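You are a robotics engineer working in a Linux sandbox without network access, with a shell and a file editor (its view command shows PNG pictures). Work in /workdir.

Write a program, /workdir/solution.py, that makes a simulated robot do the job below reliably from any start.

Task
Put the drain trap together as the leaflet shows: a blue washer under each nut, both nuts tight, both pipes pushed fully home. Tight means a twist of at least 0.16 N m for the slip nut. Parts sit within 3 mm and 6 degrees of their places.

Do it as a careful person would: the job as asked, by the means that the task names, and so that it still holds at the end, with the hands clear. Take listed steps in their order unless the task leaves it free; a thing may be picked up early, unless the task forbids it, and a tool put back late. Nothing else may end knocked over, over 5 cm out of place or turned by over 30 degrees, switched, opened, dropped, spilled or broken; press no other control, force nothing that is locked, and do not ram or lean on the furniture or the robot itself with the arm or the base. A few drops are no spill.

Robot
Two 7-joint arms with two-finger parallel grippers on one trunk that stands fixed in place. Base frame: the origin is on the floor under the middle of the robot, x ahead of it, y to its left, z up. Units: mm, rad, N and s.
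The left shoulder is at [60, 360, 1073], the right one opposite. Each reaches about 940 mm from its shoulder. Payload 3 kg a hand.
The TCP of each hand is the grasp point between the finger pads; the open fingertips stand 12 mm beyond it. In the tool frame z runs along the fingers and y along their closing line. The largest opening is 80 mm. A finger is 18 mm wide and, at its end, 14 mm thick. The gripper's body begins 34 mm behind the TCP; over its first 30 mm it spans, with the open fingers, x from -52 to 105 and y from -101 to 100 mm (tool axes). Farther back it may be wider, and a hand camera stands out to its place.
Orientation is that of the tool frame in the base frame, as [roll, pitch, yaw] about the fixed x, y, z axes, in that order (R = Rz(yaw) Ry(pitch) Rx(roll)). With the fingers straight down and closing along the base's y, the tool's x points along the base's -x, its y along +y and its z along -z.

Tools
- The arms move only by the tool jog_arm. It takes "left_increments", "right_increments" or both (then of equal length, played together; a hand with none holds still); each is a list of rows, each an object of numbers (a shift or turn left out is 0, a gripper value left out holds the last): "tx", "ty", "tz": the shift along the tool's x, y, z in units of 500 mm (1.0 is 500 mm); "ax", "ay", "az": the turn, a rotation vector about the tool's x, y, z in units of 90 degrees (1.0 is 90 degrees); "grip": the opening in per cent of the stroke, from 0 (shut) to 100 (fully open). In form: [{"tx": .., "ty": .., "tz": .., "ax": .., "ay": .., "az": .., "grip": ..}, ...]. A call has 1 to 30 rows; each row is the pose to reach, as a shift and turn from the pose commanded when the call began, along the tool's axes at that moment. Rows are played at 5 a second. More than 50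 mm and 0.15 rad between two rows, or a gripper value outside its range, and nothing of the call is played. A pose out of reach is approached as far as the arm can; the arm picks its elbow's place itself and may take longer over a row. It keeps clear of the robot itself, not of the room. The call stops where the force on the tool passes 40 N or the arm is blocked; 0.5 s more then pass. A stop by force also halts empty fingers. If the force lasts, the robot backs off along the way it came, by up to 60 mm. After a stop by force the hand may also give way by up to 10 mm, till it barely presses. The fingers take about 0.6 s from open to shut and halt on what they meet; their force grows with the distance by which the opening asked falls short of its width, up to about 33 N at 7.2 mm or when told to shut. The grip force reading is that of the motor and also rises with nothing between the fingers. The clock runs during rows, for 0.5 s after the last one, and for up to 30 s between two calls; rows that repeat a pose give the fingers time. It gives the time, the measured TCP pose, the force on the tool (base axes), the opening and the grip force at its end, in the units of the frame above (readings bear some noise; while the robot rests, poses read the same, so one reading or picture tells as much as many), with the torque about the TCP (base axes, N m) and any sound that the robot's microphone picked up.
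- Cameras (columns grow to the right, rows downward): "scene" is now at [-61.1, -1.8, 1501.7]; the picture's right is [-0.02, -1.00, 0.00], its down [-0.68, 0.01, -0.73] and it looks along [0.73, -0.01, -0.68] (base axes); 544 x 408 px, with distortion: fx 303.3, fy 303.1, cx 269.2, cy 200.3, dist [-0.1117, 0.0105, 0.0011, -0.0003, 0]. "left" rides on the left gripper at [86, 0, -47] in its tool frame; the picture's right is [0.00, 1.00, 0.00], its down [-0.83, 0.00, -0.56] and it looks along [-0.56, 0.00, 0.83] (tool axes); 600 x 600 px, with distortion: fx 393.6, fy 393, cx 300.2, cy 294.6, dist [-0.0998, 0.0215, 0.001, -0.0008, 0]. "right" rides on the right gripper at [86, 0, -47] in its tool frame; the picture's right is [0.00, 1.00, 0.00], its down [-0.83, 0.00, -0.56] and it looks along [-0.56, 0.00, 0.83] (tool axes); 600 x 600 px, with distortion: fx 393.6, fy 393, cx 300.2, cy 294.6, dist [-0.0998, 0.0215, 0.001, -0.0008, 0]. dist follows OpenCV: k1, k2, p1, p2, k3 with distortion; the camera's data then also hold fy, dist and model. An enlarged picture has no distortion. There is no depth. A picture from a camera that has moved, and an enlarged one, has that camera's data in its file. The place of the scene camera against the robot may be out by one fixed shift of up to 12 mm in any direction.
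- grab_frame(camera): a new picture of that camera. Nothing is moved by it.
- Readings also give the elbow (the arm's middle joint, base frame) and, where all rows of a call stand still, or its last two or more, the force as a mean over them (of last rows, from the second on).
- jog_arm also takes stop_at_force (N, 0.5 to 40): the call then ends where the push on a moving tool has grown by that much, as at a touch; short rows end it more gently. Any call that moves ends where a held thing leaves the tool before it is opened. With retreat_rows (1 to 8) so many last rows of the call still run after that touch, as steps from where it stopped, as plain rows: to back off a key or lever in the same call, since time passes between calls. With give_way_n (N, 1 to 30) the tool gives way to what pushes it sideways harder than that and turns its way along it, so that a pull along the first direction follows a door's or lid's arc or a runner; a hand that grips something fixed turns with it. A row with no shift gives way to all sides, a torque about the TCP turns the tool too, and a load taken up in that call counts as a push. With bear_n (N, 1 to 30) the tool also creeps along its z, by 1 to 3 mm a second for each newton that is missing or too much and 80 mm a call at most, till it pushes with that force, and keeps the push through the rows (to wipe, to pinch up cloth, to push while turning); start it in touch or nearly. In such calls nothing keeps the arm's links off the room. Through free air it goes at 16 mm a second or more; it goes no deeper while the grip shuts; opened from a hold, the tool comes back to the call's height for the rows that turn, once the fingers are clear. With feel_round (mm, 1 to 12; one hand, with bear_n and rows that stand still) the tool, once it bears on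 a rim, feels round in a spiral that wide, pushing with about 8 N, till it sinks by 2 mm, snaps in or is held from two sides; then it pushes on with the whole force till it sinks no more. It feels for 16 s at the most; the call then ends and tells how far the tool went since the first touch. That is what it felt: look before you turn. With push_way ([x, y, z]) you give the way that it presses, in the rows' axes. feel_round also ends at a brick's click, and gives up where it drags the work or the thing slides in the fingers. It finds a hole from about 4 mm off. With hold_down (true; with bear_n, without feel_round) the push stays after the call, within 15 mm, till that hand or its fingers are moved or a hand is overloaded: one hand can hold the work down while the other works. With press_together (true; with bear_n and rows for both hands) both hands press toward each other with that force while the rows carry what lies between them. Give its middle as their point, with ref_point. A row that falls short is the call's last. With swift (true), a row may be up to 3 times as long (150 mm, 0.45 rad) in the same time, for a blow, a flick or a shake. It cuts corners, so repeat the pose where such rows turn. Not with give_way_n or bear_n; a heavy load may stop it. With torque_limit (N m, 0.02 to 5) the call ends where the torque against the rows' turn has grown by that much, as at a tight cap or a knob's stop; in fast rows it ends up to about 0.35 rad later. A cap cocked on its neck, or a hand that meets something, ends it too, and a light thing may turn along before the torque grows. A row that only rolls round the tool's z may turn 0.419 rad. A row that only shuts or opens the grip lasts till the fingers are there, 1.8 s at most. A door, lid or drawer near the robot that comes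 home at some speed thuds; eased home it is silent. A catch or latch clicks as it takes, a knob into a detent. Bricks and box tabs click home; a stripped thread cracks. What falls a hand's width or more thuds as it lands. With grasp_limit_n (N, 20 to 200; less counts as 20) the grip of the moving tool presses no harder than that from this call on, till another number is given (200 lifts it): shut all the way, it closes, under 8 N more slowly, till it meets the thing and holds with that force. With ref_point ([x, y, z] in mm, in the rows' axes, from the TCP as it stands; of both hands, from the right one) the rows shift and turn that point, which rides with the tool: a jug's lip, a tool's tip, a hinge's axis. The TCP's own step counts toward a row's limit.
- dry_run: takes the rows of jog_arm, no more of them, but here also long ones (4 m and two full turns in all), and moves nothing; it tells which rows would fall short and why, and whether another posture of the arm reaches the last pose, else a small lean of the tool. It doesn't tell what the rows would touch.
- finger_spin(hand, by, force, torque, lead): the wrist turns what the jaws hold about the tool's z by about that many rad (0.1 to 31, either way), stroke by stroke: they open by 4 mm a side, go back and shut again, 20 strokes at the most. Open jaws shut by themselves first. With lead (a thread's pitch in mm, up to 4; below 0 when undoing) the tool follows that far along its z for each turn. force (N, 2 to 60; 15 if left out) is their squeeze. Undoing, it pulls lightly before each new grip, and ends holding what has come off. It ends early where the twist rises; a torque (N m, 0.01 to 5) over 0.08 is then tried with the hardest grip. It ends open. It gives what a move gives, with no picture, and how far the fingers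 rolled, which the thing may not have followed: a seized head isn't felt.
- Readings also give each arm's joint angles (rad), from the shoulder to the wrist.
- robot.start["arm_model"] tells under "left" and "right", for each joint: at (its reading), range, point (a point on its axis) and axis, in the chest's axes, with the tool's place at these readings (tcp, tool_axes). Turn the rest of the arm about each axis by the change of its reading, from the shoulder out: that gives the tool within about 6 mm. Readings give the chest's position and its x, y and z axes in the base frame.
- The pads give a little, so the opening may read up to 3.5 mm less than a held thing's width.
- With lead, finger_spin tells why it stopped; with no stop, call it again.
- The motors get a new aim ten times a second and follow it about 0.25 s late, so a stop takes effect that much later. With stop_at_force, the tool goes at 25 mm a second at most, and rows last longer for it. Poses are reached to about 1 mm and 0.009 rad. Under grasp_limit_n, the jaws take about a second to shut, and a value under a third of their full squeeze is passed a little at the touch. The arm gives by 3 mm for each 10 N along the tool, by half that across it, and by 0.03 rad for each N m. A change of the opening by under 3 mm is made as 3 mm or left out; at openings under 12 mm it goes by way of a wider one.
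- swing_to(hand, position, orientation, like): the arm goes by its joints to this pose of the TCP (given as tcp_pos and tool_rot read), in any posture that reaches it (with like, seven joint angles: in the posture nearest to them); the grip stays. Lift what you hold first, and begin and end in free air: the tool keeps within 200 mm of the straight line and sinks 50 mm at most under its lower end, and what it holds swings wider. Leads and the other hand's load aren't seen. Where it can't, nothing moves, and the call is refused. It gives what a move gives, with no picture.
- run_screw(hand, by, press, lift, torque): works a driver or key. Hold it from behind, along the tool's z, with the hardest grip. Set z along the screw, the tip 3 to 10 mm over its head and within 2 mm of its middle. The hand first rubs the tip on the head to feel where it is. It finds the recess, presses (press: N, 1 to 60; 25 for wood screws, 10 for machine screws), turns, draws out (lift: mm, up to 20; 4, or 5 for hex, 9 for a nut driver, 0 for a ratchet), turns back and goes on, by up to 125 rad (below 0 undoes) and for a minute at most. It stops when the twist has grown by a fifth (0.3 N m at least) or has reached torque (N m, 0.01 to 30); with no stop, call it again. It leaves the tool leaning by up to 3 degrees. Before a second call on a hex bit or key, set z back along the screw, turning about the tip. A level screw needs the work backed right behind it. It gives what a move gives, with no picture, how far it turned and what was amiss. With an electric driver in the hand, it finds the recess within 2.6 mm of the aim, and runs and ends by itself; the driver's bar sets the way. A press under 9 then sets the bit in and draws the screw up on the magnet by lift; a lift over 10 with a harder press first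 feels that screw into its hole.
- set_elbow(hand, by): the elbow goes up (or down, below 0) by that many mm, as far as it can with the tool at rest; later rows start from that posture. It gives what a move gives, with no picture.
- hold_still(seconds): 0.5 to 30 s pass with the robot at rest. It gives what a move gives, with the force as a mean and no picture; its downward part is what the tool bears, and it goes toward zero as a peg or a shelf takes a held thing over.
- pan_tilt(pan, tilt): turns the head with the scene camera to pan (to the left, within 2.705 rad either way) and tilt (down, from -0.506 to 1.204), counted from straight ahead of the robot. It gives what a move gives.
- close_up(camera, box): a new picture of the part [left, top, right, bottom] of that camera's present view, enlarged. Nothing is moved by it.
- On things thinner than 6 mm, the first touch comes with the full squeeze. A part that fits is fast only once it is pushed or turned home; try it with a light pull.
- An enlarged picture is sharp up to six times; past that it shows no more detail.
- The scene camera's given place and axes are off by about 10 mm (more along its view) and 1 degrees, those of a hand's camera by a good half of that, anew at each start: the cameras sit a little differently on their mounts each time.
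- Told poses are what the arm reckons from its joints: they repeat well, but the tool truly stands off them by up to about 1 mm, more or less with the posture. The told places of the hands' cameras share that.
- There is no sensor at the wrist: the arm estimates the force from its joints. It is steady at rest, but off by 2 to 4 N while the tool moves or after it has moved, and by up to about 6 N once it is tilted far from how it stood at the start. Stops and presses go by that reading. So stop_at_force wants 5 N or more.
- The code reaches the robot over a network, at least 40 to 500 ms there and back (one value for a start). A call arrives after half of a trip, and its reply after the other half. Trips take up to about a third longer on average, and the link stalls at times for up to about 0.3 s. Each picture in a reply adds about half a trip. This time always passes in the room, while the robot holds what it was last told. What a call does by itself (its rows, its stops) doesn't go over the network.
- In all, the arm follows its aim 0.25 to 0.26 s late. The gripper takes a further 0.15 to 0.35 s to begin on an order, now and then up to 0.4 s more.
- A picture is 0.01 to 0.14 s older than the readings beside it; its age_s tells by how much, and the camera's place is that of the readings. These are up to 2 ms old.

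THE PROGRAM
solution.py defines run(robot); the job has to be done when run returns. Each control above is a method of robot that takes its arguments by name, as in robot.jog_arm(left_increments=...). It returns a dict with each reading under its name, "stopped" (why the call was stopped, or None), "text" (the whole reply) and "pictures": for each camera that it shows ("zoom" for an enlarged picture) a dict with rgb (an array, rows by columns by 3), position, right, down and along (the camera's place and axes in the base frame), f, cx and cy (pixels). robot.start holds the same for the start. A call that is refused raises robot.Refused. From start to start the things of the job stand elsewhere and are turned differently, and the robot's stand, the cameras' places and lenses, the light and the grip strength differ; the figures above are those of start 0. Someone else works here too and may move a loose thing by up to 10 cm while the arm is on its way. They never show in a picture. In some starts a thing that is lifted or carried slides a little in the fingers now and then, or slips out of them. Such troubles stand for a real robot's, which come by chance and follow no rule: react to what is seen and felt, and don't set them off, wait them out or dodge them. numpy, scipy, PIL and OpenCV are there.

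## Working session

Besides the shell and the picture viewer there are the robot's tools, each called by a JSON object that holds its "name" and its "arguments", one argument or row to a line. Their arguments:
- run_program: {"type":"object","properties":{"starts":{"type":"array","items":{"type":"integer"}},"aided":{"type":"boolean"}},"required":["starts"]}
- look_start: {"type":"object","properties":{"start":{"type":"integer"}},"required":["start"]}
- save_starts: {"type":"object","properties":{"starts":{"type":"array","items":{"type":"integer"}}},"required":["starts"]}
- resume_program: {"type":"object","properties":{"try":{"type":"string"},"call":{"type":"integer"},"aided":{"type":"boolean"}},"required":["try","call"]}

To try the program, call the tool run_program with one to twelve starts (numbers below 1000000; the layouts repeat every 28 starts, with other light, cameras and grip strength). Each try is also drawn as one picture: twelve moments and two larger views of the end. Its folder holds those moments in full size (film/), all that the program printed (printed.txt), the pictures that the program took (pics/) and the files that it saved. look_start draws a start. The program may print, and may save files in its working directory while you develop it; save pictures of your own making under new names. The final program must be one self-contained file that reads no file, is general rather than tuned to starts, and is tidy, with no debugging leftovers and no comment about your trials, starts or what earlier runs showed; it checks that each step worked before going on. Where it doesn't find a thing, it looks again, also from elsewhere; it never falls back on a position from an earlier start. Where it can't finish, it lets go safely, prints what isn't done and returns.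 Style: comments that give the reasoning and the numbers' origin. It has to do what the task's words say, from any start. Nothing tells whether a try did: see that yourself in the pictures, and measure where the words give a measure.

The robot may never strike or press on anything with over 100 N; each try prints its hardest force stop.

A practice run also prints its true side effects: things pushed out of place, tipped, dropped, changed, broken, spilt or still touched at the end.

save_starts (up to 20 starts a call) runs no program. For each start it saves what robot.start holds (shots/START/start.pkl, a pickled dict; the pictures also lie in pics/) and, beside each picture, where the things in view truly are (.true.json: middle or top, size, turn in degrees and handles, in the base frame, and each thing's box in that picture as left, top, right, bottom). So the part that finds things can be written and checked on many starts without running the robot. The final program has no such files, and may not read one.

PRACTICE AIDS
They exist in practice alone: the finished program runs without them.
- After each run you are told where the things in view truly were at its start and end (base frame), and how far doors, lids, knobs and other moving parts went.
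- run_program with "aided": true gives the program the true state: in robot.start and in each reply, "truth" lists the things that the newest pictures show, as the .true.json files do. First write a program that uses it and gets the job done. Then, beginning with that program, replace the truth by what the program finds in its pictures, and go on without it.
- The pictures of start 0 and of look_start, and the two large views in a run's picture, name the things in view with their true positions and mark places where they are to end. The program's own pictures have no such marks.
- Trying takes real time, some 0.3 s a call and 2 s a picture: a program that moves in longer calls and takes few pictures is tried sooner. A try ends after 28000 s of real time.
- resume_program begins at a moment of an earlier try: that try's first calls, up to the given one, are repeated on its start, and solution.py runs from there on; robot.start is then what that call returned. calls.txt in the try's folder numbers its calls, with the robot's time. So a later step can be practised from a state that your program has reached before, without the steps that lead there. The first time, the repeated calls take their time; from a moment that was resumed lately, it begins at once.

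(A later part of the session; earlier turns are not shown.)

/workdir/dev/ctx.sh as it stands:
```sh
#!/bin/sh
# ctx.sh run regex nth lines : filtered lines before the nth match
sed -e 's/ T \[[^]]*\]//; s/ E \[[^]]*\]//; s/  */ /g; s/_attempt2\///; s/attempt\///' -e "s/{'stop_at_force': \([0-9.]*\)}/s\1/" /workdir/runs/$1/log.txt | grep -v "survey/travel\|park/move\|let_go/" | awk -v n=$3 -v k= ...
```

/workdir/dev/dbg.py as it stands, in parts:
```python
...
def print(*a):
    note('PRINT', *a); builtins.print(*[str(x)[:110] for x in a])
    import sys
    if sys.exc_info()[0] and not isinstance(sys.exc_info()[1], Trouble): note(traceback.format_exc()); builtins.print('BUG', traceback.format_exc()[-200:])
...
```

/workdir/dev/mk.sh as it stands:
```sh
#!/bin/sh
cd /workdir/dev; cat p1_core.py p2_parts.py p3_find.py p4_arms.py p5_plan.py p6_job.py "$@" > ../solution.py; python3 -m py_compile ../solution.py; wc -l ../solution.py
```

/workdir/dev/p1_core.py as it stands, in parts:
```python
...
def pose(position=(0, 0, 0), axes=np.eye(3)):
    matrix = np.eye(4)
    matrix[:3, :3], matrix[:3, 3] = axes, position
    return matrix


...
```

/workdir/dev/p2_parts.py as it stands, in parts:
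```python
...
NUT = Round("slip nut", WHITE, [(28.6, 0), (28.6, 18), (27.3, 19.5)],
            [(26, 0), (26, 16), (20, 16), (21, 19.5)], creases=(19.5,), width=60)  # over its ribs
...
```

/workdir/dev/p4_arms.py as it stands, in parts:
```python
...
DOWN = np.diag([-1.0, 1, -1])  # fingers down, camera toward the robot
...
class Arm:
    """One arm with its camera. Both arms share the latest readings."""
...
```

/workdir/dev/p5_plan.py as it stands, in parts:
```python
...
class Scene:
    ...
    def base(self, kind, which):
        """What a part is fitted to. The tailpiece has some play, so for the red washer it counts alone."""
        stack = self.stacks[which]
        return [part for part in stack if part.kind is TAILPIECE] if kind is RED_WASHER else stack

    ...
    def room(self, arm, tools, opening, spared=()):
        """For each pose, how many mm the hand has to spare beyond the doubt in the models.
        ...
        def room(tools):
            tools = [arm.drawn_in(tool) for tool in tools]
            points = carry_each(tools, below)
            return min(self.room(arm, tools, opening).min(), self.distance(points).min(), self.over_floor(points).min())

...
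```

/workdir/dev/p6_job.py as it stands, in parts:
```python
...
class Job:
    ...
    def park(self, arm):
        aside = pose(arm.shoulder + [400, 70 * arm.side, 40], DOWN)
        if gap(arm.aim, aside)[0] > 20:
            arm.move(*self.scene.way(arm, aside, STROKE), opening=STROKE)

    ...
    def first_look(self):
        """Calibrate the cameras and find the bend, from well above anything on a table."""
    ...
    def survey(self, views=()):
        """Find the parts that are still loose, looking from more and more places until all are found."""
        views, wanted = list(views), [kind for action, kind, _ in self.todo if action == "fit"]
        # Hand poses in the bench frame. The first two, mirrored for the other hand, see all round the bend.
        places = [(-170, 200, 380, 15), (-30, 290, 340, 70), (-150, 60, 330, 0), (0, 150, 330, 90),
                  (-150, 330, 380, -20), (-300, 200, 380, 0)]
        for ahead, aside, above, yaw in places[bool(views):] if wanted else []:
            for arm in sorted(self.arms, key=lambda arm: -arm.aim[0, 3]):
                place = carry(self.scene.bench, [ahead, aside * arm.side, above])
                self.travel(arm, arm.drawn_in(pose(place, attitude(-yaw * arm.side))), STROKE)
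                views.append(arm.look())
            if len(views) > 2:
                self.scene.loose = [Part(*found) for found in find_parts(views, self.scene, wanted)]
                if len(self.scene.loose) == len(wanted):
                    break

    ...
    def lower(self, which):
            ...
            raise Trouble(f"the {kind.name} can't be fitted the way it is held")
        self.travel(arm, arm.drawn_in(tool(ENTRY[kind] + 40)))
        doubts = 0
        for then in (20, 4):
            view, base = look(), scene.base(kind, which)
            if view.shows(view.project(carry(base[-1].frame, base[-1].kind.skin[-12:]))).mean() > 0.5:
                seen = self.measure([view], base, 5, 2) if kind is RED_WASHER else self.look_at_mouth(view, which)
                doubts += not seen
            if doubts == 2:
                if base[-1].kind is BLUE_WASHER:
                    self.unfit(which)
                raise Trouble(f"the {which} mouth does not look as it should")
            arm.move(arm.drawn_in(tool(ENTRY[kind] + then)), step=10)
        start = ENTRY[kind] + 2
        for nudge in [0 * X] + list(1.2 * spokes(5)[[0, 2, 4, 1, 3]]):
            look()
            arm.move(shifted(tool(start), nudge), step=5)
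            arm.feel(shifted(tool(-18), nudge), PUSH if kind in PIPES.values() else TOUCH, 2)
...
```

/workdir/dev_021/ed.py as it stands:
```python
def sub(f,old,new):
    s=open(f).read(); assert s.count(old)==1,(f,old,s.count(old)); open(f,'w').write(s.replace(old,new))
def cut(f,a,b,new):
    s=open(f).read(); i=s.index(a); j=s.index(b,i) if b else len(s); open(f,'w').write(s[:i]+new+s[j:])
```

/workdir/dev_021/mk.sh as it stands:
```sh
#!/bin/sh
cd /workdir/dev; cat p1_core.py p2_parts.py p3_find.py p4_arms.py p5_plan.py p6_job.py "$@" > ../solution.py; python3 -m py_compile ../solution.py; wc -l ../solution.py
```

{"name": "run_program", "arguments": {
  "starts": [7,65,20,3,4,9,1,21],
  "aided": true
}}

```text
start 7: the program ran to its end; ended at 1072 s after 390 calls; force stops 0; side effects: none; picture: runs/044_start7/film.png
truly, at the start (base frame, mm): slip washer middle [668.0, 175.0, 770.0], turned -90.0 degrees; slip washer middle [668.0, -45.0, 770.0], turned -90.0 degrees; flanged tailpiece middle [852.0, 272.0, 812.0], turned 83.0 degrees; outlet elbow middle [813.0, -135.0, 815.0], turned -90.0 degrees; flange washer middle [580.0, 140.0, 755.0], turned 79.0 degrees; slip nut middle [678.0, 275.0, 768.0], turned -90.0 degrees; slip nut middle [689.0, 29.0, 768.0], turned 169.0 degrees
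truly, at the end (base frame, mm): slip washer middle [793.0, 111.0, 907.0], turned 38.0 degrees; slip washer middle [793.0, 20.0, 877.0], turned -174.0 degrees; flanged tailpiece middle [794.0, 110.0, 930.0], turned 65.0 degrees; outlet elbow middle [793.0, -20.0, 902.0], turned -90.0 degrees; flange washer middle [794.0, 111.0, 982.0], turned 56.0 degrees; slip nut middle [793.0, 20.0, 875.0], turned -131.0 degrees; slip nut middle [793.0, 110.0, 905.0], turned 164.0 degrees
l {'blur': 1.5}
r {'blur': 1.5}
(let fall on purpose: blue washer)
no grasp reaches the blue washer
(let fall on purpose: blue washer)
the left hand fell short of its aim
The trap is together.

start 65: the program ran to its end; ended at 1097 s after 402 calls; force stops 0; side effects: none; picture: runs/044_start65/film.png
truly, at the start (base frame, mm): slip washer middle [668.0, 75.0, 770.0], turned -90.0 degrees; slip washer middle [668.0, -145.0, 770.0], turned -90.0 degrees; flanged tailpiece middle [736.0, 87.0, 812.0], turned -176.0 degrees; outlet elbow middle [813.0, -235.0, 815.0], turned -90.0 degrees; flange washer middle [695.0, -11.0, 764.0], turned -169.0 degrees; slip nut middle [600.0, 114.0, 768.0], turned -178.0 degrees; slip nut middle [744.0, -197.0, 768.0], turned 14.0 degrees
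truly, at the end (base frame, mm): slip washer middle [794.0, -81.0, 877.0], turned -79.0 degrees; slip washer middle [794.0, 9.0, 907.0], turned -94.0 degrees; flanged tailpiece middle [793.0, 9.0, 930.0], turned 170.0 degrees; outlet elbow middle [794.0, -121.0, 902.0], turned -90.0 degrees; flange washer middle [794.0, 9.0, 981.0], turned -179.0 degrees; slip nut middle [793.0, -81.0, 875.0], turned -173.0 degrees; slip nut middle [793.0, 9.0, 905.0], turned 38.0 degrees
l {'gain': (0.55, 0.5, 0.42), 'noise': 3}
r {'gain': (0.55, 0.5, 0.42), 'noise': 3}
(let fall on purpose: blue washer)
no grasp reaches the blue washer
(let fall on purpose: blue washer)
the fingers met something beside the blue washer
(let fall on purpose: red washer)
the red washer had to be fetched with the tailpiece
The trap is together.

start 20: the program ran to its end; ended at 2125 s after 347 calls; force stops 0; side effects: slip washer outlet on the floor; picture: runs/044_start20/film.png
truly, at the start (base frame, mm): slip washer middle [668.0, 25.0, 770.0], turned -90.0 degrees; slip washer middle [668.0, -195.0, 770.0], turned -90.0 degrees; flanged tailpiece middle [722.0, 203.0, 794.0], turned -166.0 degrees; outlet elbow middle [813.0, -285.0, 815.0], turned -90.0 degrees; flange washer middle [628.0, -96.0, 764.0], turned -80.0 degrees; slip nut middle [619.0, 105.0, 768.0], turned 104.0 degrees; slip nut middle [732.0, -274.0, 768.0], turned 9.0 degrees; trap bend middle [793.0, -85.0, 832.0], turned -90.0 degrees; trap board middle [743.0, -85.0, 789.0], turned -90.0 degrees
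truly, at the end (base frame, mm): slip washer middle [793.0, -130.0, 877.0], turned -78.0 degrees; slip washer middle [828.0, -37.0, 4.0], turned -71.0 degrees; flanged tailpiece middle [722.0, 203.0, 794.0], turned -166.0 degrees; outlet elbow middle [813.0, -285.0, 815.0], turned -90.0 degrees; flange washer middle [628.0, -96.0, 764.0], turned -80.0 degrees; slip nut middle [619.0, 105.0, 768.0], turned 104.0 degrees; slip nut middle [732.0, -274.0, 768.0], turned 9.0 degrees
l {'gain': (0.78, 1, 1.22), 'blur': 1.0}
r {'noise': 8, 'gain': (1.2, 1, 0.75)}
(let fall on purpose: blue washer)
(let fall on purpose: blue washer)
no blue washer was found
no blue washer was found
no blue washer was found
no blue washer was found
no blue washer was found
no blue washer was found
no blue washer was found
no blue washer was found
no blue washer was found
Giving up: 10 attempts failed
Not done: fit the blue washer at the high mouth
Not done: fit the slip nut at the low mouth
Not done: tighten the slip nut at the low mouth
Not done: fit the slip nut at the high mouth
Not done: tighten the slip nut at the high mouth
Not done: fit the tailpiece at the high mouth
Not done: fit the outlet elbow at the low mouth
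Not done: fit the red washer at the high mouth
Not done: align the outlet elbow at the low mouth

start 3: the program ran to its end; ended at 1420 s after 574 calls; force stops 0; side effects: none; picture: runs/044_start3/film.png
truly, at the start (base frame, mm): slip washer middle [668.0, 125.0, 770.0], turned -90.0 degrees; slip washer middle [668.0, -95.0, 770.0], turned -90.0 degrees; flanged tailpiece middle [829.0, 264.0, 812.0], turned -7.0 degrees; outlet elbow middle [813.0, -185.0, 815.0], turned -90.0 degrees; flange washer middle [600.0, 47.0, 764.0], turned -31.0 degrees; slip nut middle [678.0, 225.0, 768.0], turned -90.0 degrees; slip nut middle [701.0, -187.0, 768.0], turned -77.0 degrees; trap bend middle [793.0, 15.0, 832.0], turned -90.0 degrees; trap board middle [743.0, 15.0, 789.0], turned -90.0 degrees
truly, at the end (base frame, mm): slip washer middle [794.0, 60.0, 907.0], turned -99.0 degrees; slip washer middle [794.0, -30.0, 877.0], turned -91.0 degrees; flanged tailpiece middle [835.0, 267.0, 812.0], turned -17.0 degrees; outlet elbow middle [813.0, -185.0, 815.0], turned -90.0 degrees; flange washer middle [600.0, 47.0, 764.0], turned -31.0 degrees; slip nut middle [793.0, -30.0, 875.0], turned -125.0 degrees; slip nut middle [793.0, 60.0, 905.0], turned -21.0 degrees
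l {'blur': 1.5}
r {'gain': (0.6, 0.75, 0.62), 'noise': 4, 'blur': 0.8}
(let fall on purpose: blue washer)
(let fall on purpose: blue washer)
(let fall on purpose: slip nut)
the high mouth does not look as it should
the high mouth does not look as it should
the high mouth does not look as it should
the high mouth does not look as it should
the high mouth does not look as it should
the high mouth does not look as it should
the high mouth does not look as it should
the high mouth does not look as it should
the high mouth does not look as it should
the high mouth does not look as it should
Giving up: 10 attempts failed
Not done: fit the tailpiece at the high mouth
Not done: fit the outlet elbow at the low mouth
Not done: fit the red washer at the high mouth
Not done: align the outlet elbow at the low mouth

start 4: the program ran to its end; ended at 1628 s after 302 calls; force stops 1, the hardest at 40 N; side effects: slip washer inlet on the floor; picture: runs/044_start4/film.png
truly, at the start (base frame, mm): slip washer middle [668.0, 225.0, 770.0], turned -90.0 degrees; slip washer middle [668.0, 5.0, 770.0], turned -90.0 degrees; flanged tailpiece middle [779.0, 346.0, 812.0], turned 169.0 degrees; outlet elbow middle [813.0, -85.0, 815.0], turned -90.0 degrees; flange washer middle [602.0, 62.0, 764.0], turned 162.0 degrees; slip nut middle [631.0, 297.0, 768.0], turned 105.0 degrees; slip nut middle [735.0, -14.0, 768.0], turned -89.0 degrees
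truly, at the end (base frame, mm): slip washer middle [373.0, 35.0, 4.0], turned -156.0 degrees; slip washer middle [793.0, 71.0, 877.0], turned -97.0 degrees; flanged tailpiece middle [778.0, 347.0, 812.0], turned 170.0 degrees; outlet elbow middle [813.0, -85.0, 815.0], turned -90.0 degrees; flange washer middle [602.0, 62.0, 764.0], turned 162.0 degrees; slip nut middle [631.0, 297.0, 768.0], turned 105.0 degrees; slip nut middle [735.0, -14.0, 768.0], turned -89.0 degrees
l {'gain': (0.6, 0.75, 0.62), 'noise': 4, 'blur': 0.8}
r {'gain': (0.78, 1, 1.22), 'blur': 1.0}
(let fall on purpose: blue washer)
the fingers met something beside the blue washer
(let fall on purpose: blue washer)
no blue washer was found
the right hand did not get through: stopped in row 14 (right hand): the arm was blocked (forearm on something 
the right hand did not get through: stopped in row 16 (right hand): the arm was blocked; the commanded pose is
no blue washer was found
no blue washer was found
no blue washer was found
no blue washer was found
no blue washer was found
Giving up: 10 attempts failed
Not done: fit the blue washer at the high mouth
Not done: fit the slip nut at the low mouth
Not done: tighten the slip nut at the low mouth
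Not done: fit the slip nut at the high mouth
Not done: tighten the slip nut at the high mouth
Not done: fit the tailpiece at the high mouth
Not done: fit the outlet elbow at the low mouth
Not done: fit the red washer at the high mouth
Not done: align the outlet elbow at the low mouth

start 9: the program ran to its end; ended at 906 s after 376 calls; force stops 0; side effects: none; picture: runs/044_start9/film.png
truly, at the start (base frame, mm): slip washer middle [668.0, 75.0, 770.0], turned -90.0 degrees; slip washer middle [668.0, -145.0, 770.0], turned -90.0 degrees; flanged tailpiece middle [736.0, 87.0, 812.0], turned -176.0 degrees; outlet elbow middle [813.0, -235.0, 815.0], turned -90.0 degrees; flange washer middle [695.0, -11.0, 764.0], turned -169.0 degrees; slip nut middle [600.0, 114.0, 768.0], turned -178.0 degrees; slip nut middle [744.0, -197.0, 768.0], turned 14.0 degrees; trap bend middle [793.0, -35.0, 832.0], turned -90.0 degrees; trap board middle [743.0, -35.0, 789.0], turned -90.0 degrees
truly, at the end (base frame, mm): slip washer middle [794.0, -81.0, 877.0], turned -80.0 degrees; slip washer middle [793.0, 10.0, 907.0], turned -135.0 degrees; flanged tailpiece middle [793.0, 9.0, 930.0], turned 173.0 degrees; outlet elbow middle [794.0, -121.0, 902.0], turned -89.0 degrees; flange washer middle [793.0, 9.0, 982.0], turned 180.0 degrees; slip nut middle [793.0, -80.0, 875.0], turned -167.0 degrees; slip nut middle [793.0, 10.0, 905.0], turned 33.0 degrees
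l {'gain': (0.6, 0.75, 0.62), 'noise': 4, 'blur': 0.8}
r {'gain': (0.55, 0.5, 0.42), 'noise': 3}
(let fall on purpose: blue washer)
(let fall on purpose: blue washer)
(let fall on purpose: red washer)
the red washer had to be fetched with the tailpiece
The trap is together.

start 1: the program ran to its end; ended at 999 s after 378 calls; force stops 0; side effects: none; picture: runs/044_start1/film.png
truly, at the start (base frame, mm): slip washer middle [668.0, 175.0, 770.0], turned -90.0 degrees; slip washer middle [668.0, -45.0, 770.0], turned -90.0 degrees; flanged tailpiece middle [743.0, 225.0, 812.0], turned 0.0 degrees; outlet elbow middle [813.0, -135.0, 815.0], turned -90.0 degrees; flange washer middle [888.0, 44.0, 764.0], turned 177.0 degrees; slip nut middle [694.0, 107.0, 768.0], turned 93.0 degrees; slip nut middle [715.0, -160.0, 768.0], turned 34.0 degrees; trap bend middle [793.0, 65.0, 832.0], turned -90.0 degrees; trap board middle [743.0, 65.0, 789.0], turned -90.0 degrees
truly, at the end (base frame, mm): slip washer middle [792.0, 19.0, 877.0], turned -113.0 degrees; slip washer middle [793.0, 110.0, 907.0], turned -23.0 degrees; flanged tailpiece middle [793.0, 110.0, 930.0], turned -6.0 degrees; outlet elbow middle [792.0, -21.0, 902.0], turned -91.0 degrees; flange washer middle [793.0, 109.0, 982.0], turned 144.0 degrees; slip nut middle [793.0, 20.0, 875.0], turned 41.0 degrees; slip nut middle [793.0, 110.0, 905.0], turned 48.0 degrees
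l {'gain': (0.6, 0.75, 0.62), 'noise': 4, 'blur': 0.8}
r {'gain': (0.55, 0.5, 0.42), 'noise': 3}
(let fall on purpose: blue washer)
(let fall on purpose: blue washer)
(let fall on purpose: red washer)
the red washer has slid to the fingertips
The trap is together.

start 21: the program ran to its end; ended at 1061 s after 406 calls; force stops 0; side effects: none; picture: runs/044_start21/film.png
truly, at the start (base frame, mm): slip washer middle [668.0, 125.0, 770.0], turned -90.0 degrees; slip washer middle [668.0, -95.0, 770.0], turned -90.0 degrees; flanged tailpiece middle [792.0, 303.0, 794.0], turned -34.0 degrees; outlet elbow middle [813.0, -185.0, 815.0], turned -90.0 degrees; flange washer middle [600.0, 221.0, 764.0], turned 73.0 degrees; slip nut middle [882.0, 103.0, 768.0], turned 98.0 degrees; slip nut middle [747.0, -159.0, 768.0], turned -5.0 degrees; trap bend middle [793.0, 15.0, 832.0], turned -90.0 degrees
truly, at the end (base frame, mm): slip washer middle [794.0, 60.0, 907.0], turned -45.0 degrees; slip washer middle [793.0, -31.0, 877.0], turned -95.0 degrees; flanged tailpiece middle [794.0, 59.0, 930.0], turned -54.0 degrees; outlet elbow middle [792.0, -71.0, 902.0], turned -92.0 degrees; flange washer middle [793.0, 59.0, 982.0], turned 28.0 degrees; slip nut middle [793.0, 60.0, 905.0], turned 67.0 degrees; slip nut middle [793.0, -30.0, 875.0], turned 20.0 degrees
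l {'gain': (0.78, 1, 1.22), 'blur': 1.0}
r {'gain': (0.6, 0.75, 0.62), 'noise': 4, 'blur': 0.8}
(let fall on purpose: blue washer)
the left hand fell short of its aim
(let fall on purpose: red washer)
the red washer had to be fetched with the tailpiece
The trap is together.
```

```bash
cd /workdir/dev; grep "mouth+blue_washer+slip_nut" ../runs/044_start3/log.txt | cut -c1-170 | head -12; echo; for k in "mouth \[" "mouth+blue_washer \[" "mouth+blue_washer+slip_nut \["; do cat ../runs/03[0-8]*/log.txt | grep " $k" | awk '{print $NF}' | sort -n | awk '{a[NR]=$1} END{print NR,a[1],a[int(NR*.01)+1],a[int(NR*.03)+1],a[int(NR*.1)],a[int(NR/2)]}'; done; ./ctx.sh 044_start7 "fell short" 1 8 200; ./ctx.sh 044_start21 "fell short" 1 8 200; grep -B6 "PRINT the right hand did not" ../runs/044_start4/log.txt | cut -c1-330
```

```text
    fit 50 view 55 mouth+blue_washer+slip_nut [793.01 -30.03 876.01] d [-0.16  1.71  0.94] axis [0. 0.] yaw -0.0 share 0.72
    fit 51 view 56 mouth+blue_washer+slip_nut [792.72 -29.69 875.76] d [-0.29  0.34  0.57] axis [0. 0.] yaw -0.0 share 0.73
    fit 63 view 65 mouth+blue_washer+slip_nut [792.21  59.97 905.55] d [-1.13 -0.11  0.2 ] axis [0. 0.] yaw -0.0 share 0.70
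    fit 64 view 66 mouth+blue_washer+slip_nut [792.41  60.21 905.06] d [ 0.2   0.25 -0.3 ] axis [0. 0.] yaw -0.0 share 0.61
    fit 70 view 71 mouth+blue_washer+slip_nut [793.23  60.54 905.46] d [0.82 0.33 0.12] axis [0. 0.] yaw -0.0 share 0.47
    fit 72 view 72 mouth+blue_washer+slip_nut [792.58  60.91 906.24] d [0.17 0.7  0.9 ] axis [0. 0.] yaw -0.0 share 0.48
    fit 79 view 80 mouth+blue_washer+slip_nut [793.22  60.73 905.67] d [0.81 0.52 0.33] axis [0. 0.] yaw -0.0 share 0.50
    fit 83 view 81 mouth+blue_washer+slip_nut [792.86  60.62 905.92] d [0.46 0.41 0.58] axis [0. 0.] yaw -0.0 share 0.45
    fit 89 view 89 mouth+blue_washer+slip_nut [793.07  60.48 905.7 ] d [0.67 0.27 0.36] axis [0. 0.] yaw -0.0 share 0.49
    fit 92 view 90 mouth+blue_washer+slip_nut [792.9   60.46 905.91] d [0.5  0.25 0.57] axis [0. 0.] yaw -0.0 share 0.44
    fit 97 view 98 mouth+blue_washer+slip_nut [793.35  60.6  905.43] d [0.95 0.39 0.08] axis [0. 0.] yaw -0.0 share 0.46
    fit 99 view 99 mouth+blue_washer+slip_nut [792.77  60.53 905.96] d [0.37 0.32 0.61] axis [0. 0.] yaw -0.0 share 0.48

180 0.55 0.61 0.66 0.72 0.85
88 0.29 0.29 0.30 0.32 0.66
32 0.60 0.60 0.60 0.63 0.72
 342 969.6 take/pick/lift/move l [571.9, 141.1, 814.5] y0.3 t22.5 F [-1.1, -0.4, 0.8] o 42.2 34.0 
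 TRUE flange washer [579.0, 140.0, 804.0] yaw 79.0 tilt 43 [781.0, 828.0]
 fit 89 view 88 red_washer [583.72 141.33 799.23] d [0.24 0.34 0.26] axis [-39.18 -0.99] yaw 13.8 share 0.94
 fit 90 view 88 red_washer [583.9 141.34 799.2 ] d [0.41 0.35 0.23] axis [-39.32 -1.07] yaw 14.2 share 0.94
 fit 91 view 88 red_washer [583.85 141.34 799.22] d [0.36 0.36 0.25] axis [-39.28 -1.04] yaw 14.0 share 0.95
 344 976.2 insert/_xlower/travel/move l [706.9, 28.9, 944.2] y-9.7 t20.7 F [-0.8, -1.1, 2.5] o 42.2 34.1 ['left hand out of reach, approached as far as the arm can: row 17 (row 17: the arm is stretche
 TRUE flange washer [705.0, 28.0, 932.0] yaw 65.0 tilt 1 [925.0, 939.0]
 345 977.0 insert/_xlower/travel/move l [707.0, 28.9, 944.3] y-9.7 t20.7 F [-0.9, -1.0, 2.5] o 42.2 33.4 ['left hand out of reach, approached as far as the arm can: row 1 (row 1: the arm is stretched;
PRINT the left hand fell short of its aim
 88 262.3 fit/take/pick/grip l [660.0, 76.7, 771.4] y-57.9 t5.1 F [-1.1, -0.1, -0.2] o 44.4 44.9 
 89 264.1 take/pick/lift/move l [660.2, 76.9, 820.8] y-57.9 t5.1 F [-0.3, -0.8, -0.8] o 44.4 44.5 
 TRUE slip washer [659.0, 77.0, 811.0] yaw -86.0 tilt 0 [807.0, 815.0]
 fit 25 view 29 blue_washer [660.34 76.71 806.89] d [ 0.02 -0.17 -0.04] axis [-0.49 0.26] yaw -7.8 share 1.00
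 91 269.0 insert/_xlower/travel/move l [730.2, -107.8, 958.9] y-50.3 t4.8 F [-0.1, 0.0, -1.3] o 44.4 45.7 ['left hand out of reach, approached as far as the arm can: row 13 (row 13: the arm is stretch
 TRUE slip washer [729.0, -108.0, 949.0] yaw -79.0 tilt 1 [945.0, 953.0]
 92 270.0 insert/_xlower/travel/move l [730.3, -107.7, 958.9] y-50.3 t4.8 F [-0.4, 0.0, -1.5] o 44.4 44.9 ['left hand out of reach, approached as far as the arm can: row 1 (row 1: the arm is stretched
 TRUE slip washer [729.0, -107.0, 949.0] yaw -79.0 tilt 1 [945.0, 953.0]
PRINT the left hand fell short of its aim
     red washer [602.34  61.24 764.64] [-0.02  0.    1.  ]
     outlet elbow [812.7  -78.6  826.97] [-0.   -0.05  1.  ]
     tailpiece [778.17 345.24 811.77] [-0.  0.  1.]
     slip nut [630.12 295.66 768.11] [0.03 0.04 1.  ]
     slip nut [735.04 -14.68 768.01] [-0.02 -0.01  1.  ]
  149 574.1 travel/make_room/park/move r  [519.8, -375.5, 1108.6] y14.7 t1.0 F [-0.4, 2.1, 1.3] T [-0.35, 0.03, 0.18] E [61.9, -513.9, 1361.0] o 79.9 0.1 STOP stopped in row 14 (right hand): the arm was blocked (forearm on something outside); the commanded pose is now the measur ['the right forearm leant on something, up to 68 N
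PRINT the right hand did not get through: stopped in row 14 (right hand): the arm was blocked (forearm on something outside); the commanded pose is now the measured one
--
     red washer [602.45  61.67 764.43] [-0.    0.01  1.  ]
     outlet elbow [813.04 -78.13 827.08] [-0.01 -0.05  1.  ]
     tailpiece [778.51 345.84 812.06] [-0.  0.  1.]
     slip nut [630.73 296.02 767.91] [0.03 0.03 1.  ]
     slip nut [735.28 -14.28 768.04] [-0.01 -0.01  1.  ]
  159 611.1 travel/make_room/park/move r  [465.8, -425.9, 1112.9] y1.1 t0.5 F [-1.2, -0.2, 0.8] T [0.0, -0.2, 0.07] E [-6.9, -512.1, 1353.9] o 79.9 0.0 STOP stopped in row 16 (right hand): the arm was blocked; the commanded pose is now the measured one ['the right forearm leant on something, up to 45 N', 'hardest press of base, 
PRINT the right hand did not get through: stopped in row 16 (right hand): the arm was blocked; the commanded pose is now the measured one
```

```bash
cd /workdir/dev; ./ctx.sh 044_start7 "no grasp reaches" 1 32 170;  ./ctx.sh 044_start65 "no grasp reaches" 1 28 170
```

```text
 fit 9 view 19 blue_washer [793.5 20.89 893.92] d [0.01 0.03 0.04] axis [0.09 0.07] yaw -80.2 share 1.00
 fit 10 view 19 mouth [793.25 20.83 875.58] d [-0.2 0.09 0.85] axis [0. 0.] yaw -0.1 share 0.72
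 52 152.2 insert/_xlower/lower/move l [792.1, 21.1, 894.3] y-50.4 t9.6 F [-0.9, 1.8, 1.6] o 44.2 33.4 
 TRUE slip washer [792.0, 21.0, 884.0] yaw -172.0 tilt 0 [880.0, 889.0]
 fit 11 view 20 blue_washer [792.29 20.83 879.71] d [-0.13 0.06 0.09] axis [0.12 0.11] yaw -80.2 share 0.87
 fit 12 view 20 blue_washer [792.57 20.51 879.5 ] d [ 0.15 -0.25 -0.12] axis [-0.09 0.34] yaw -80.2 share 0.88
 54 154.1 insert/_xlower/lower/move l [793.1, 21.2, 892.0] y-50.4 t9.6 F [-1.6, 2.0, 2.2] o 44.2 34.7 
 TRUE slip washer [793.0, 21.0, 882.0] yaw -172.0 tilt 0 [878.0, 886.0]
 55 155.8 insert/_xlower/lower/feel l s7.0 [793.6, 20.2, 889.3] y-50.4 t9.6 F [-0.5, 1.9, 4.3] o 44.2 34.2 STOP stopped in row 6 (left hand): the force on the tool change
 TRUE slip washer [793.0, 20.0, 880.0] yaw -172.0 tilt 0 [875.0, 884.0]
 TRUE outlet elbow [813.0, -135.0, 815.0] yaw -90.0 tilt 4 [753.0, 876.0]
 56 157.0 fit/insert/release/grip l [793.7, 21.2, 889.4] y-50.4 t9.5 F [-0.1, 0.4, 3.6] o 78.4 0.0 
 TRUE slip washer [793.0, 21.0, 877.0] yaw -172.0 tilt 0 [873.0, 881.0]
 57 158.7 insert/release/rise/move l [792.5, 20.7, 939.3] y-50.4 t9.6 F [-0.4, 1.9, 0.0] o 78.4 0.1 
 fit 13 view 21 blue_washer [793.3 20.56 872.05] d [-0.52 0.62 -2.66] axis [-0.07 0.45] yaw -80.1 share 0.85
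SEAT True blue washer low [0.27 0.05 0.04] tilt 0.5
STEP 58 fit blue washer high real 525
 60 167.5 take/pick/travel/move l [851.3, 272.1, 893.1] y-1.6 t20.1 F [-0.5, -0.7, 2.5] o 54.4 0.1 
 fit 14 view 22 tailpiece [851.79 273.25 757.77] d [-0.98 1.75 2.54] axis [-0.1 -0.12] yaw -1.6 share 0.82
 62 169.2 fetch/take/pick/move l [850.7, 273.2, 867.1] y-1.6 t20.1 F [-1.8, 0.7, 1.3] o 54.4 0.0 
 fit 15 view 23 tailpiece [851.55 273.28 757.98] d [-0.15 0.14 0.21] axis [-0.07 -0.09] yaw -1.6 share 0.77
 64 171.2 fetch/take/pick/feel l s7.0 [850.7, 273.1, 846.1] y-1.6 t20.1 F [-0.6, 0.9, 2.6] o 54.4 0.0 
 65 172.2 fetch/take/pick/grip l [850.7, 273.0, 846.1] y-1.6 t20.1 F [-0.6, 0.7, 2.7] o 37.4 34.5 
 66 173.8 take/pick/lift/move l [850.0, 273.1, 895.8] y-1.6 t20.1 F [-0.2, 0.2, 1.2] o 37.4 33.8 
 TRUE flanged tailpiece [851.0, 272.0, 862.0] yaw 83.0 tilt 0 [808.0, 916.0]
 fit 16 view 24 tailpiece [850.88 273.29 807.05] d [ 0.1 -0.01 -0.63] axis [ 0.18 -0.16] yaw -1.6 share 0.87
 fit 17 view 24 tailpiece [850.89 273.29 807.05] d [ 0.11 -0. -0.63] axis [ 0.19 -0.16] yaw -1.6 share 0.88
 69 205.7 fetch/put_back/travel/move l [849.9, 273.2, 896.6] y-1.6 t20.1 F [-1.4, 0.9, 0.7] o 37.4 34.3 
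 TRUE flanged tailpiece [851.0, 272.0, 863.0] yaw 83.0 tilt 0 [808.0, 917.0]
 70 210.1 fit/fetch/put_back/feel l s7.0 [851.2, 273.1, 846.3] y-1.6 t20.2 F [-1.4, 0.4, 4.0] o 37.4 33.8 
 71 211.3 fetch/put_back/release/grip l [850.9, 273.3, 844.7] y-1.6 t20.2 F [-0.6, 0.1, 1.7] o 70.4 0.0 
 72 212.8 put_back/release/rise/move l [850.0, 273.2, 894.3] y-1.6 t20.2 F [-1.6, 0.2, -0.9] o 70.4 0.1 
PRINT no grasp reaches the blue washer
 67 190.7 take/pick/lift/move l [735.1, 86.6, 896.9] y-17.6 t19.9 F [0.8, -1.8, 0.3] o 37.5 28.7 
 TRUE flanged tailpiece [736.0, 87.0, 862.0] yaw -176.0 tilt 0 [808.0, 916.0]
 fit 15 view 24 tailpiece [736.3 85.92 809.1 ] d [ 0. -0.29 -0.26] axis [-0.04 0.22] yaw 2.3 share 0.87
 70 224.3 fetch/rake/travel/move l [732.7, 57.4, 881.6] y-16.3 t30.0 F [-0.6, -2.6, 3.4] o 37.5 28.6 
 TRUE flanged tailpiece [732.0, 46.0, 849.0] yaw -179.0 tilt 20 [789.0, 909.0]
 fit 16 view 25 tailpiece [728.52 27.58 799.14] d [-0.08 0.12 -0.02] axis [ 3.33 19.28] yaw -0.4 share 0.95
 fit 17 view 25 blue_washer [733.73 30.71 759.21] d [ 2.32 0.31 -4.01] axis [0. 0.] yaw 8.2 share 0.95
 72 227.2 fit/fetch/rake/move l [734.7, 57.2, 862.2] y-16.4 t30.1 F [-0.4, -2.3, 3.0] o 37.5 28.8 
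 TRUE flanged tailpiece [734.0, 46.0, 830.0] yaw -179.0 tilt 20 [770.0, 889.0]
 73 229.3 fit/fetch/rake/feel l s7.0 [735.2, 57.4, 851.1] y-16.4 t30.1 F [-1.6, -1.8, 3.5] o 37.5 29.6 
 TRUE flanged tailpiece [734.0, 46.0, 819.0] yaw -179.0 tilt 20 [759.0, 878.0]
 74 236.2 fit/fetch/rake/feel l s11.0 [666.3, 189.6, 852.9] y-16.7 t30.4 F [1.1, -2.4, 5.3] o 37.5 29.5 
 TRUE slip washer [684.0, 161.0, 772.0] yaw -113.0 tilt 31 [755.0, 789.0]
 TRUE flanged tailpiece [670.0, 176.0, 822.0] yaw -178.0 tilt 24 [762.0, 881.0]
 75 237.8 fit/fetch/rake/move l [666.1, 190.4, 881.3] y-16.7 t30.0 F [0.5, -1.9, -1.5] o 37.5 29.0 
 TRUE slip washer [686.0, 163.0, 762.0] yaw -113.0 tilt 0 [758.0, 766.0]
 TRUE flanged tailpiece [669.0, 177.0, 850.0] yaw -178.0 tilt 23 [791.0, 910.0]
 fit 18 view 26 tailpiece [661.97 161.36 798.9 ] d [ 0.74 0.87 -0.01] axis [ 2.2 19.48] yaw -0.3 share 0.35
 fit 19 view 26 tailpiece [671.72 157.56 803.69] d [10.5 -2.92 4.78] axis [-7.44 23.43] yaw 3.3 share 0.58
 fit 20 view 26 tailpiece [673.22 155.6 800.96] d [12. -4.89 2.05] axis [-3.95 22.54] yaw 1.9 share 0.82
 fit 21 view 26 blue_washer [684.16 108.69 758.21] d [ 2.48 -2.49 -2. ] axis [0. 0.] yaw 8.2 share 0.13
 78 270.8 fetch/put_back/travel/move l [734.5, 86.6, 896.0] y-18.0 t11.3 F [-1.5, -1.1, 0.9] o 37.5 28.6 
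 TRUE flanged tailpiece [736.0, 87.0, 861.0] yaw -177.0 tilt 0 [807.0, 915.0]
 79 275.3 fit/fetch/put_back/feel l s7.0 [735.6, 86.3, 846.7] y-18.0 t11.3 F [-0.8, -0.8, 6.2] o 37.5 28.8 
 TRUE flanged tailpiece [737.0, 86.0, 812.0] yaw -177.0 tilt 0 [758.0, 866.0]
 80 276.6 fetch/put_back/release/grip l [734.6, 86.3, 844.7] y-18.0 t11.3 F [0.0, -1.1, 2.4] o 69.7 0.1 
 TRUE flanged tailpiece [737.0, 87.0, 812.0] yaw -177.0 tilt 0 [758.0, 866.0]
 81 278.2 put_back/release/rise/move l [734.9, 86.1, 894.4] y-18.0 t11.3 F [-0.3, -2.1, 0.4] o 69.7 0.1 
PRINT no grasp reaches the blue washer
```

```bash
cd /workdir/dev; python3 - <<'E'
import re,glob,numpy as np
def rows(f):
    for l in open(f):
        m=re.match(r'\s+(\d+) \S+ (\S+) ([lr]) .*?\[([-\d., ]+)\] y(\S+) t(\S+) .* E \[([-\d., ]+)\]',l)
        if m:
            s=1 if m[3]=='l' else -1; p=np.array(eval(m[4])); e=np.array(eval(m[7])); sh=np.array([60,360*s,1073]); d=(p-sh)[:2]; d/=np.linalg.norm(d)
            yield int(m[1]),m[2],m[3],p.round(),m[5],m[6],round(s*(e[1]-sh[1])),round(s*((e-sh)[:2]@[-d[1],d[0]]))
for r in rows('../runs/044_start4/log.txt'):
    if r[2]=='r' and r[0]<175 and ('survey' in r[1] or 'park' in r[1]): print(*r)
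for f in sorted(glob.glob('../runs/04[234]*/log.txt')):
    R=list(rows(f)); print(f[8:-8],max(r[6] for r in R),max(r[7] for r in R),max([r[6] for r in R if 'park' in r[1]]),sum('tuck' in r[1] for r in R),sum(r[7]>60 for r in R),end=' | ')
E
```

```text
11 survey/travel/move r [ 764. -177. 1098.] 69.8 0.1 -65 -3
13 can_reach/make_room/park/move r [ 460. -430. 1113.] -0.1 0.2 27 39
31 attempt/survey/travel/move r [ 624.  -87. 1138.] 15.0 0.2 -60 4
33 attempt/survey/travel/move r [ 763. -177. 1098.] 69.9 0.3 -52 10
37 can_reach/make_room/park/move r [ 460. -430. 1114.] 0.2 0.1 4 16
91 attempt/survey/travel/move r [ 621.  -85. 1137.] 15.2 0.3 -53 12
95 attempt/survey/travel/move r [ 762. -176. 1099.] 70.2 0.0 -41 22
97 can_reach/make_room/park/move r [ 461. -431. 1113.] 0.3 0.1 -19 -7
115 attempt/survey/travel/move r [ 621.  -86. 1137.] 15.2 0.2 -45 21
119 attempt/survey/travel/move r [ 762. -175. 1099.] 70.2 0.3 -29 35
121 travel/make_room/park/move r [ 461. -431. 1113.] 0.2 0.4 -50 -39
125 attempt/survey/travel/move r [ 641.   54. 1088.] 0.2 0.4 -90 59
127 attempt/survey/travel/move r [ 764.  -48. 1088.] 90.4 0.2 -105 19
129 travel/make_room/park/move r [ 462. -431. 1114.] 0.4 0.4 -113 -105
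134 attempt/survey/travel/move r [ 641. -216. 1138.] -19.7 0.1 28 59
138 attempt/survey/travel/move r [ 492.  -86. 1138.] 0.2 0.2 -109 -101
143 attempt/survey/travel/move r [ 622.  -85. 1138.] 15.1 0.1 15 92
147 attempt/survey/travel/move r [ 762. -176. 1098.] 70.0 0.1 21 89
149 travel/make_room/park/move r [ 520. -376. 1109.] 14.7 1.0 154 154
152 attempt/survey/travel/move/tuck_in r [ 530. -369. 1108.] 16.7 0.7 77 77
153 attempt/survey/travel/move r [ 621.  -86. 1138.] 15.1 0.0 -100 -40
157 attempt/survey/travel/move r [ 762. -176. 1097.] 69.9 0.2 -127 -65
159 travel/make_room/park/move r [ 466. -426. 1113.] 1.1 0.5 152 161
162 attempt/survey/travel/move/tuck_in r [ 466. -426. 1113.] 1.0 0.4 84 94
163 attempt/survey/travel/move r [ 621.  -85. 1137.] 15.2 0.2 -102 -41
167 attempt/survey/travel/move r [ 762. -176. 1098.] 70.3 0.3 -126 -64
169 travel/make_room/park/move r [ 461. -432. 1114.] 0.5 0.1 151 161
173 attempt/survey/travel/move/tuck_in r [ 462. -431. 1114.] 0.5 0.1 84 96
174 attempt/survey/travel/move r [ 644.   52. 1088.] -0.1 0.0 -188 -61
042_start114 215 299 39 1 47 | 042_start118 32 46 7 0 0 | 042_start119 9 43 9 0 0 | 042_start122 142 153 142 3 20 | 042_start128 23 50 4 0 0 | 042_start132 24 55 8 0 0 | 042_start133 25 79 23 0 7 | 042_start136 19 36 15 0 0 | 043_start10 56 65 20 0 8 | 043_start115 15 52 15 0 0 | 043_start117 39 122 -3 0 8 | 043_start119 8 42 8 0 0 | 043_start122 38 68 23 0 5 | 043_start136 19 51 15 0 0 | 043_start65 147 157 147 1 8 | 043_start7 175 246 52 1 10 | 044_start1 97 131 50 0 12 | 044_start20 157 167 157 5 12 | 044_start21 48 75 48 0 10 | 044_start3 164 173 164 1 14 | 044_start4 177 186 177 8 34 | 044_start65 71 133 49 0 14 | 044_start7 162 172 162 1 51 | 044_start9 239 244 239 1 26 | 
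```

```bash
cd /workdir/dev; python3 - <<'E'
from ed import *
sub('p6_job.py','''        aside = pose(arm.shoulder + [400, 70 * arm.side, 40], DOWN)
''','''        """At this distance the upper arm stands upright; any nearer, the arm's elbow swings out toward the room."""
        aside = pose(arm.shoulder + [520, 45 * arm.side, 40], DOWN)
''')
sub('p6_job.py','(-300, 200, 380, 0)','(-250, 200, 380, 0)')
sub('p6_job.py','''            if doubts == 2:
''','''            if doubts == 2 and base[-1].kind is not NUT:  # a nut that is screwed on can't have gone
''')
E
cat > x_park.py <<'E'
def _xrun(self):
    self.first_look(); self.scene.loose=[]
    global find_parts
    find_parts=lambda *a:[]
    Arm.look=lambda s:None
    for i in range(3):
        self.survey()
        for arm in self.arms: self.park(arm)
Job.run=_xrun
E
./mk.sh dbg.py x_park.py
```

```text
2108 ../solution.py
```

{"name": "run_program", "arguments": {
  "starts": [4,20],
  "aided": true
}}

```text
start 4: the program ran to its end; ended at 195 s after 59 calls; force stops 0; side effects: none; picture: runs/045_start4/film.png
truly, at the start (base frame, mm): slip washer middle [668.0, 225.0, 770.0], turned -90.0 degrees; slip washer middle [668.0, 5.0, 770.0], turned -90.0 degrees; flanged tailpiece middle [779.0, 346.0, 812.0], turned 169.0 degrees; outlet elbow middle [813.0, -85.0, 815.0], turned -90.0 degrees; flange washer middle [602.0, 62.0, 764.0], turned 162.0 degrees; slip nut middle [631.0, 297.0, 768.0], turned 105.0 degrees; slip nut middle [735.0, -14.0, 768.0], turned -89.0 degrees
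truly, at the end (base frame, mm): slip washer middle [668.0, 225.0, 770.0], turned -90.0 degrees; slip washer middle [668.0, 5.0, 770.0], turned -90.0 degrees; flanged tailpiece middle [779.0, 346.0, 812.0], turned 169.0 degrees; outlet elbow middle [813.0, -85.0, 815.0], turned -90.0 degrees; flange washer middle [602.0, 62.0, 764.0], turned 162.0 degrees; slip nut middle [631.0, 297.0, 768.0], turned 105.0 degrees; slip nut middle [735.0, -14.0, 768.0], turned -89.0 degrees; steel brush cup middle [853.0, -510.0, 782.0], turned 0.0 degrees

start 20: the program ran to its end; ended at 203 s after 59 calls; force stops 0; side effects: none; picture: runs/045_start20/film.png
truly, at the start (base frame, mm): slip washer middle [668.0, 25.0, 770.0], turned -90.0 degrees; slip washer middle [668.0, -195.0, 770.0], turned -90.0 degrees; flanged tailpiece middle [722.0, 203.0, 794.0], turned -166.0 degrees; outlet elbow middle [813.0, -285.0, 815.0], turned -90.0 degrees; flange washer middle [628.0, -96.0, 764.0], turned -80.0 degrees; slip nut middle [619.0, 105.0, 768.0], turned 104.0 degrees; slip nut middle [732.0, -274.0, 768.0], turned 9.0 degrees; trap bend middle [793.0, -85.0, 832.0], turned -90.0 degrees; trap board middle [743.0, -85.0, 789.0], turned -90.0 degrees
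truly, at the end (base frame, mm): slip washer middle [668.0, 25.0, 770.0], turned -90.0 degrees; slip washer middle [668.0, -195.0, 770.0], turned -90.0 degrees; flanged tailpiece middle [722.0, 203.0, 794.0], turned -166.0 degrees; outlet elbow middle [813.0, -285.0, 815.0], turned -90.0 degrees; flange washer middle [628.0, -96.0, 764.0], turned -80.0 degrees; slip nut middle [619.0, 105.0, 768.0], turned 104.0 degrees; slip nut middle [732.0, -274.0, 768.0], turned 9.0 degrees
```

```bash
cd /workdir/dev; cat > telb.py <<'E'
import re,glob,sys,numpy as np
def rows(f):
    for l in open(f):
        m=re.match(r'\s+(\d+) \S+ (\S+) ([lr]) .*?\[([-\d., ]+)\] y(\S+) t(\S+) .* E \[([-\d., ]+)\]',l)
        if m:
            s=1 if m[3]=='l' else -1; p=np.array(eval(m[4])); e=np.array(eval(m[7])); sh=np.array([60,360*s,1073]); d=(p-sh)[:2]; d/=np.linalg.norm(d)
            yield int(m[1]),m[2],m[3],p.round(),m[5],m[6],round(s*(e[1]-sh[1])),round(s*((e-sh)[:2]@[-d[1],d[0]]))
for f in sorted(glob.glob(f'../runs/{sys.argv[1]}*/log.txt')):
    for h in 'lr': print(f[8:-8],h,' '.join(('P' if 'park' in r[1] else 'T' if 'tuck' in r[1] else '')+'%d/%d'%r[6:] for r in rows(f) if r[2]==h))
E
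python3 telb.py 045
```

```text
045_start20 l -21/1 -7/0 -49/5 -39/13 P6/2 -102/22 -98/14 P0/-4 -15/8 -36/-7 P2/-2 -41/14 -19/33 P-3/-7 -85/43 -94/19 P-11/-15 -5/18 -42/-15 P-9/-13 -23/34 5/58 P-14/-18 -67/68 -86/28 P-31/-35 22/45 -63/-38 P-26/-30
045_start20 r -21/1 -7/0 -12/0 7/2 -49/2 P9/5 -41/4 6/-4 8/10 P13/9 -13/-1 -6/-11 -58/-7 P14/10 -55/-11 0/-10 22/24 P20/16 -15/-3 -24/-29 -69/-19 P23/19 -68/-24 -7/-17 41/44 P32/28
045_start4 l -19/3 1/8 -7/0 26/12 P2/-2 -31/12 -7/27 P-1/-5 19/4 -22/-21 P-2/-6 -6/1 36/22 P-2/-6 -25/18 5/39 P-6/-10 22/7 -34/-33 P-7/-11 -6/1 48/34 P-6/-10 -15/29 14/49 P-13/-17 27/12 -50/-49 P-14/-18
045_start4 r -23/-2 -17/-9 -65/-2 -60/2 -141/-7 P16/12 -123/-3 -40/-11 -37/1 P25/21 -75/-13 -81/-20 -161/-30 P31/27 -131/-12 -53/-25 -35/3 P46/42 -97/-37 -101/-40 -184/-57 P55/51 -136/-16 -88/-60 -30/9 P122/117
```

```bash
cd /workdir/dev; ./mk.sh; awk 'length>120' ../solution.py; grep -n -i "practice\|debug\|trial\|pickle\|open(" ../solution.py; python3 -m pyflakes ../solution.py 2>&1 | head; cp ../solution.py clean_v4.py
```

```text
2007 ../solution.py
1118:        def in_the_open(tool):
1127:        first, last = in_the_open(arm.aim), in_the_open(end)
python3.13: No module named pyflakes
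```

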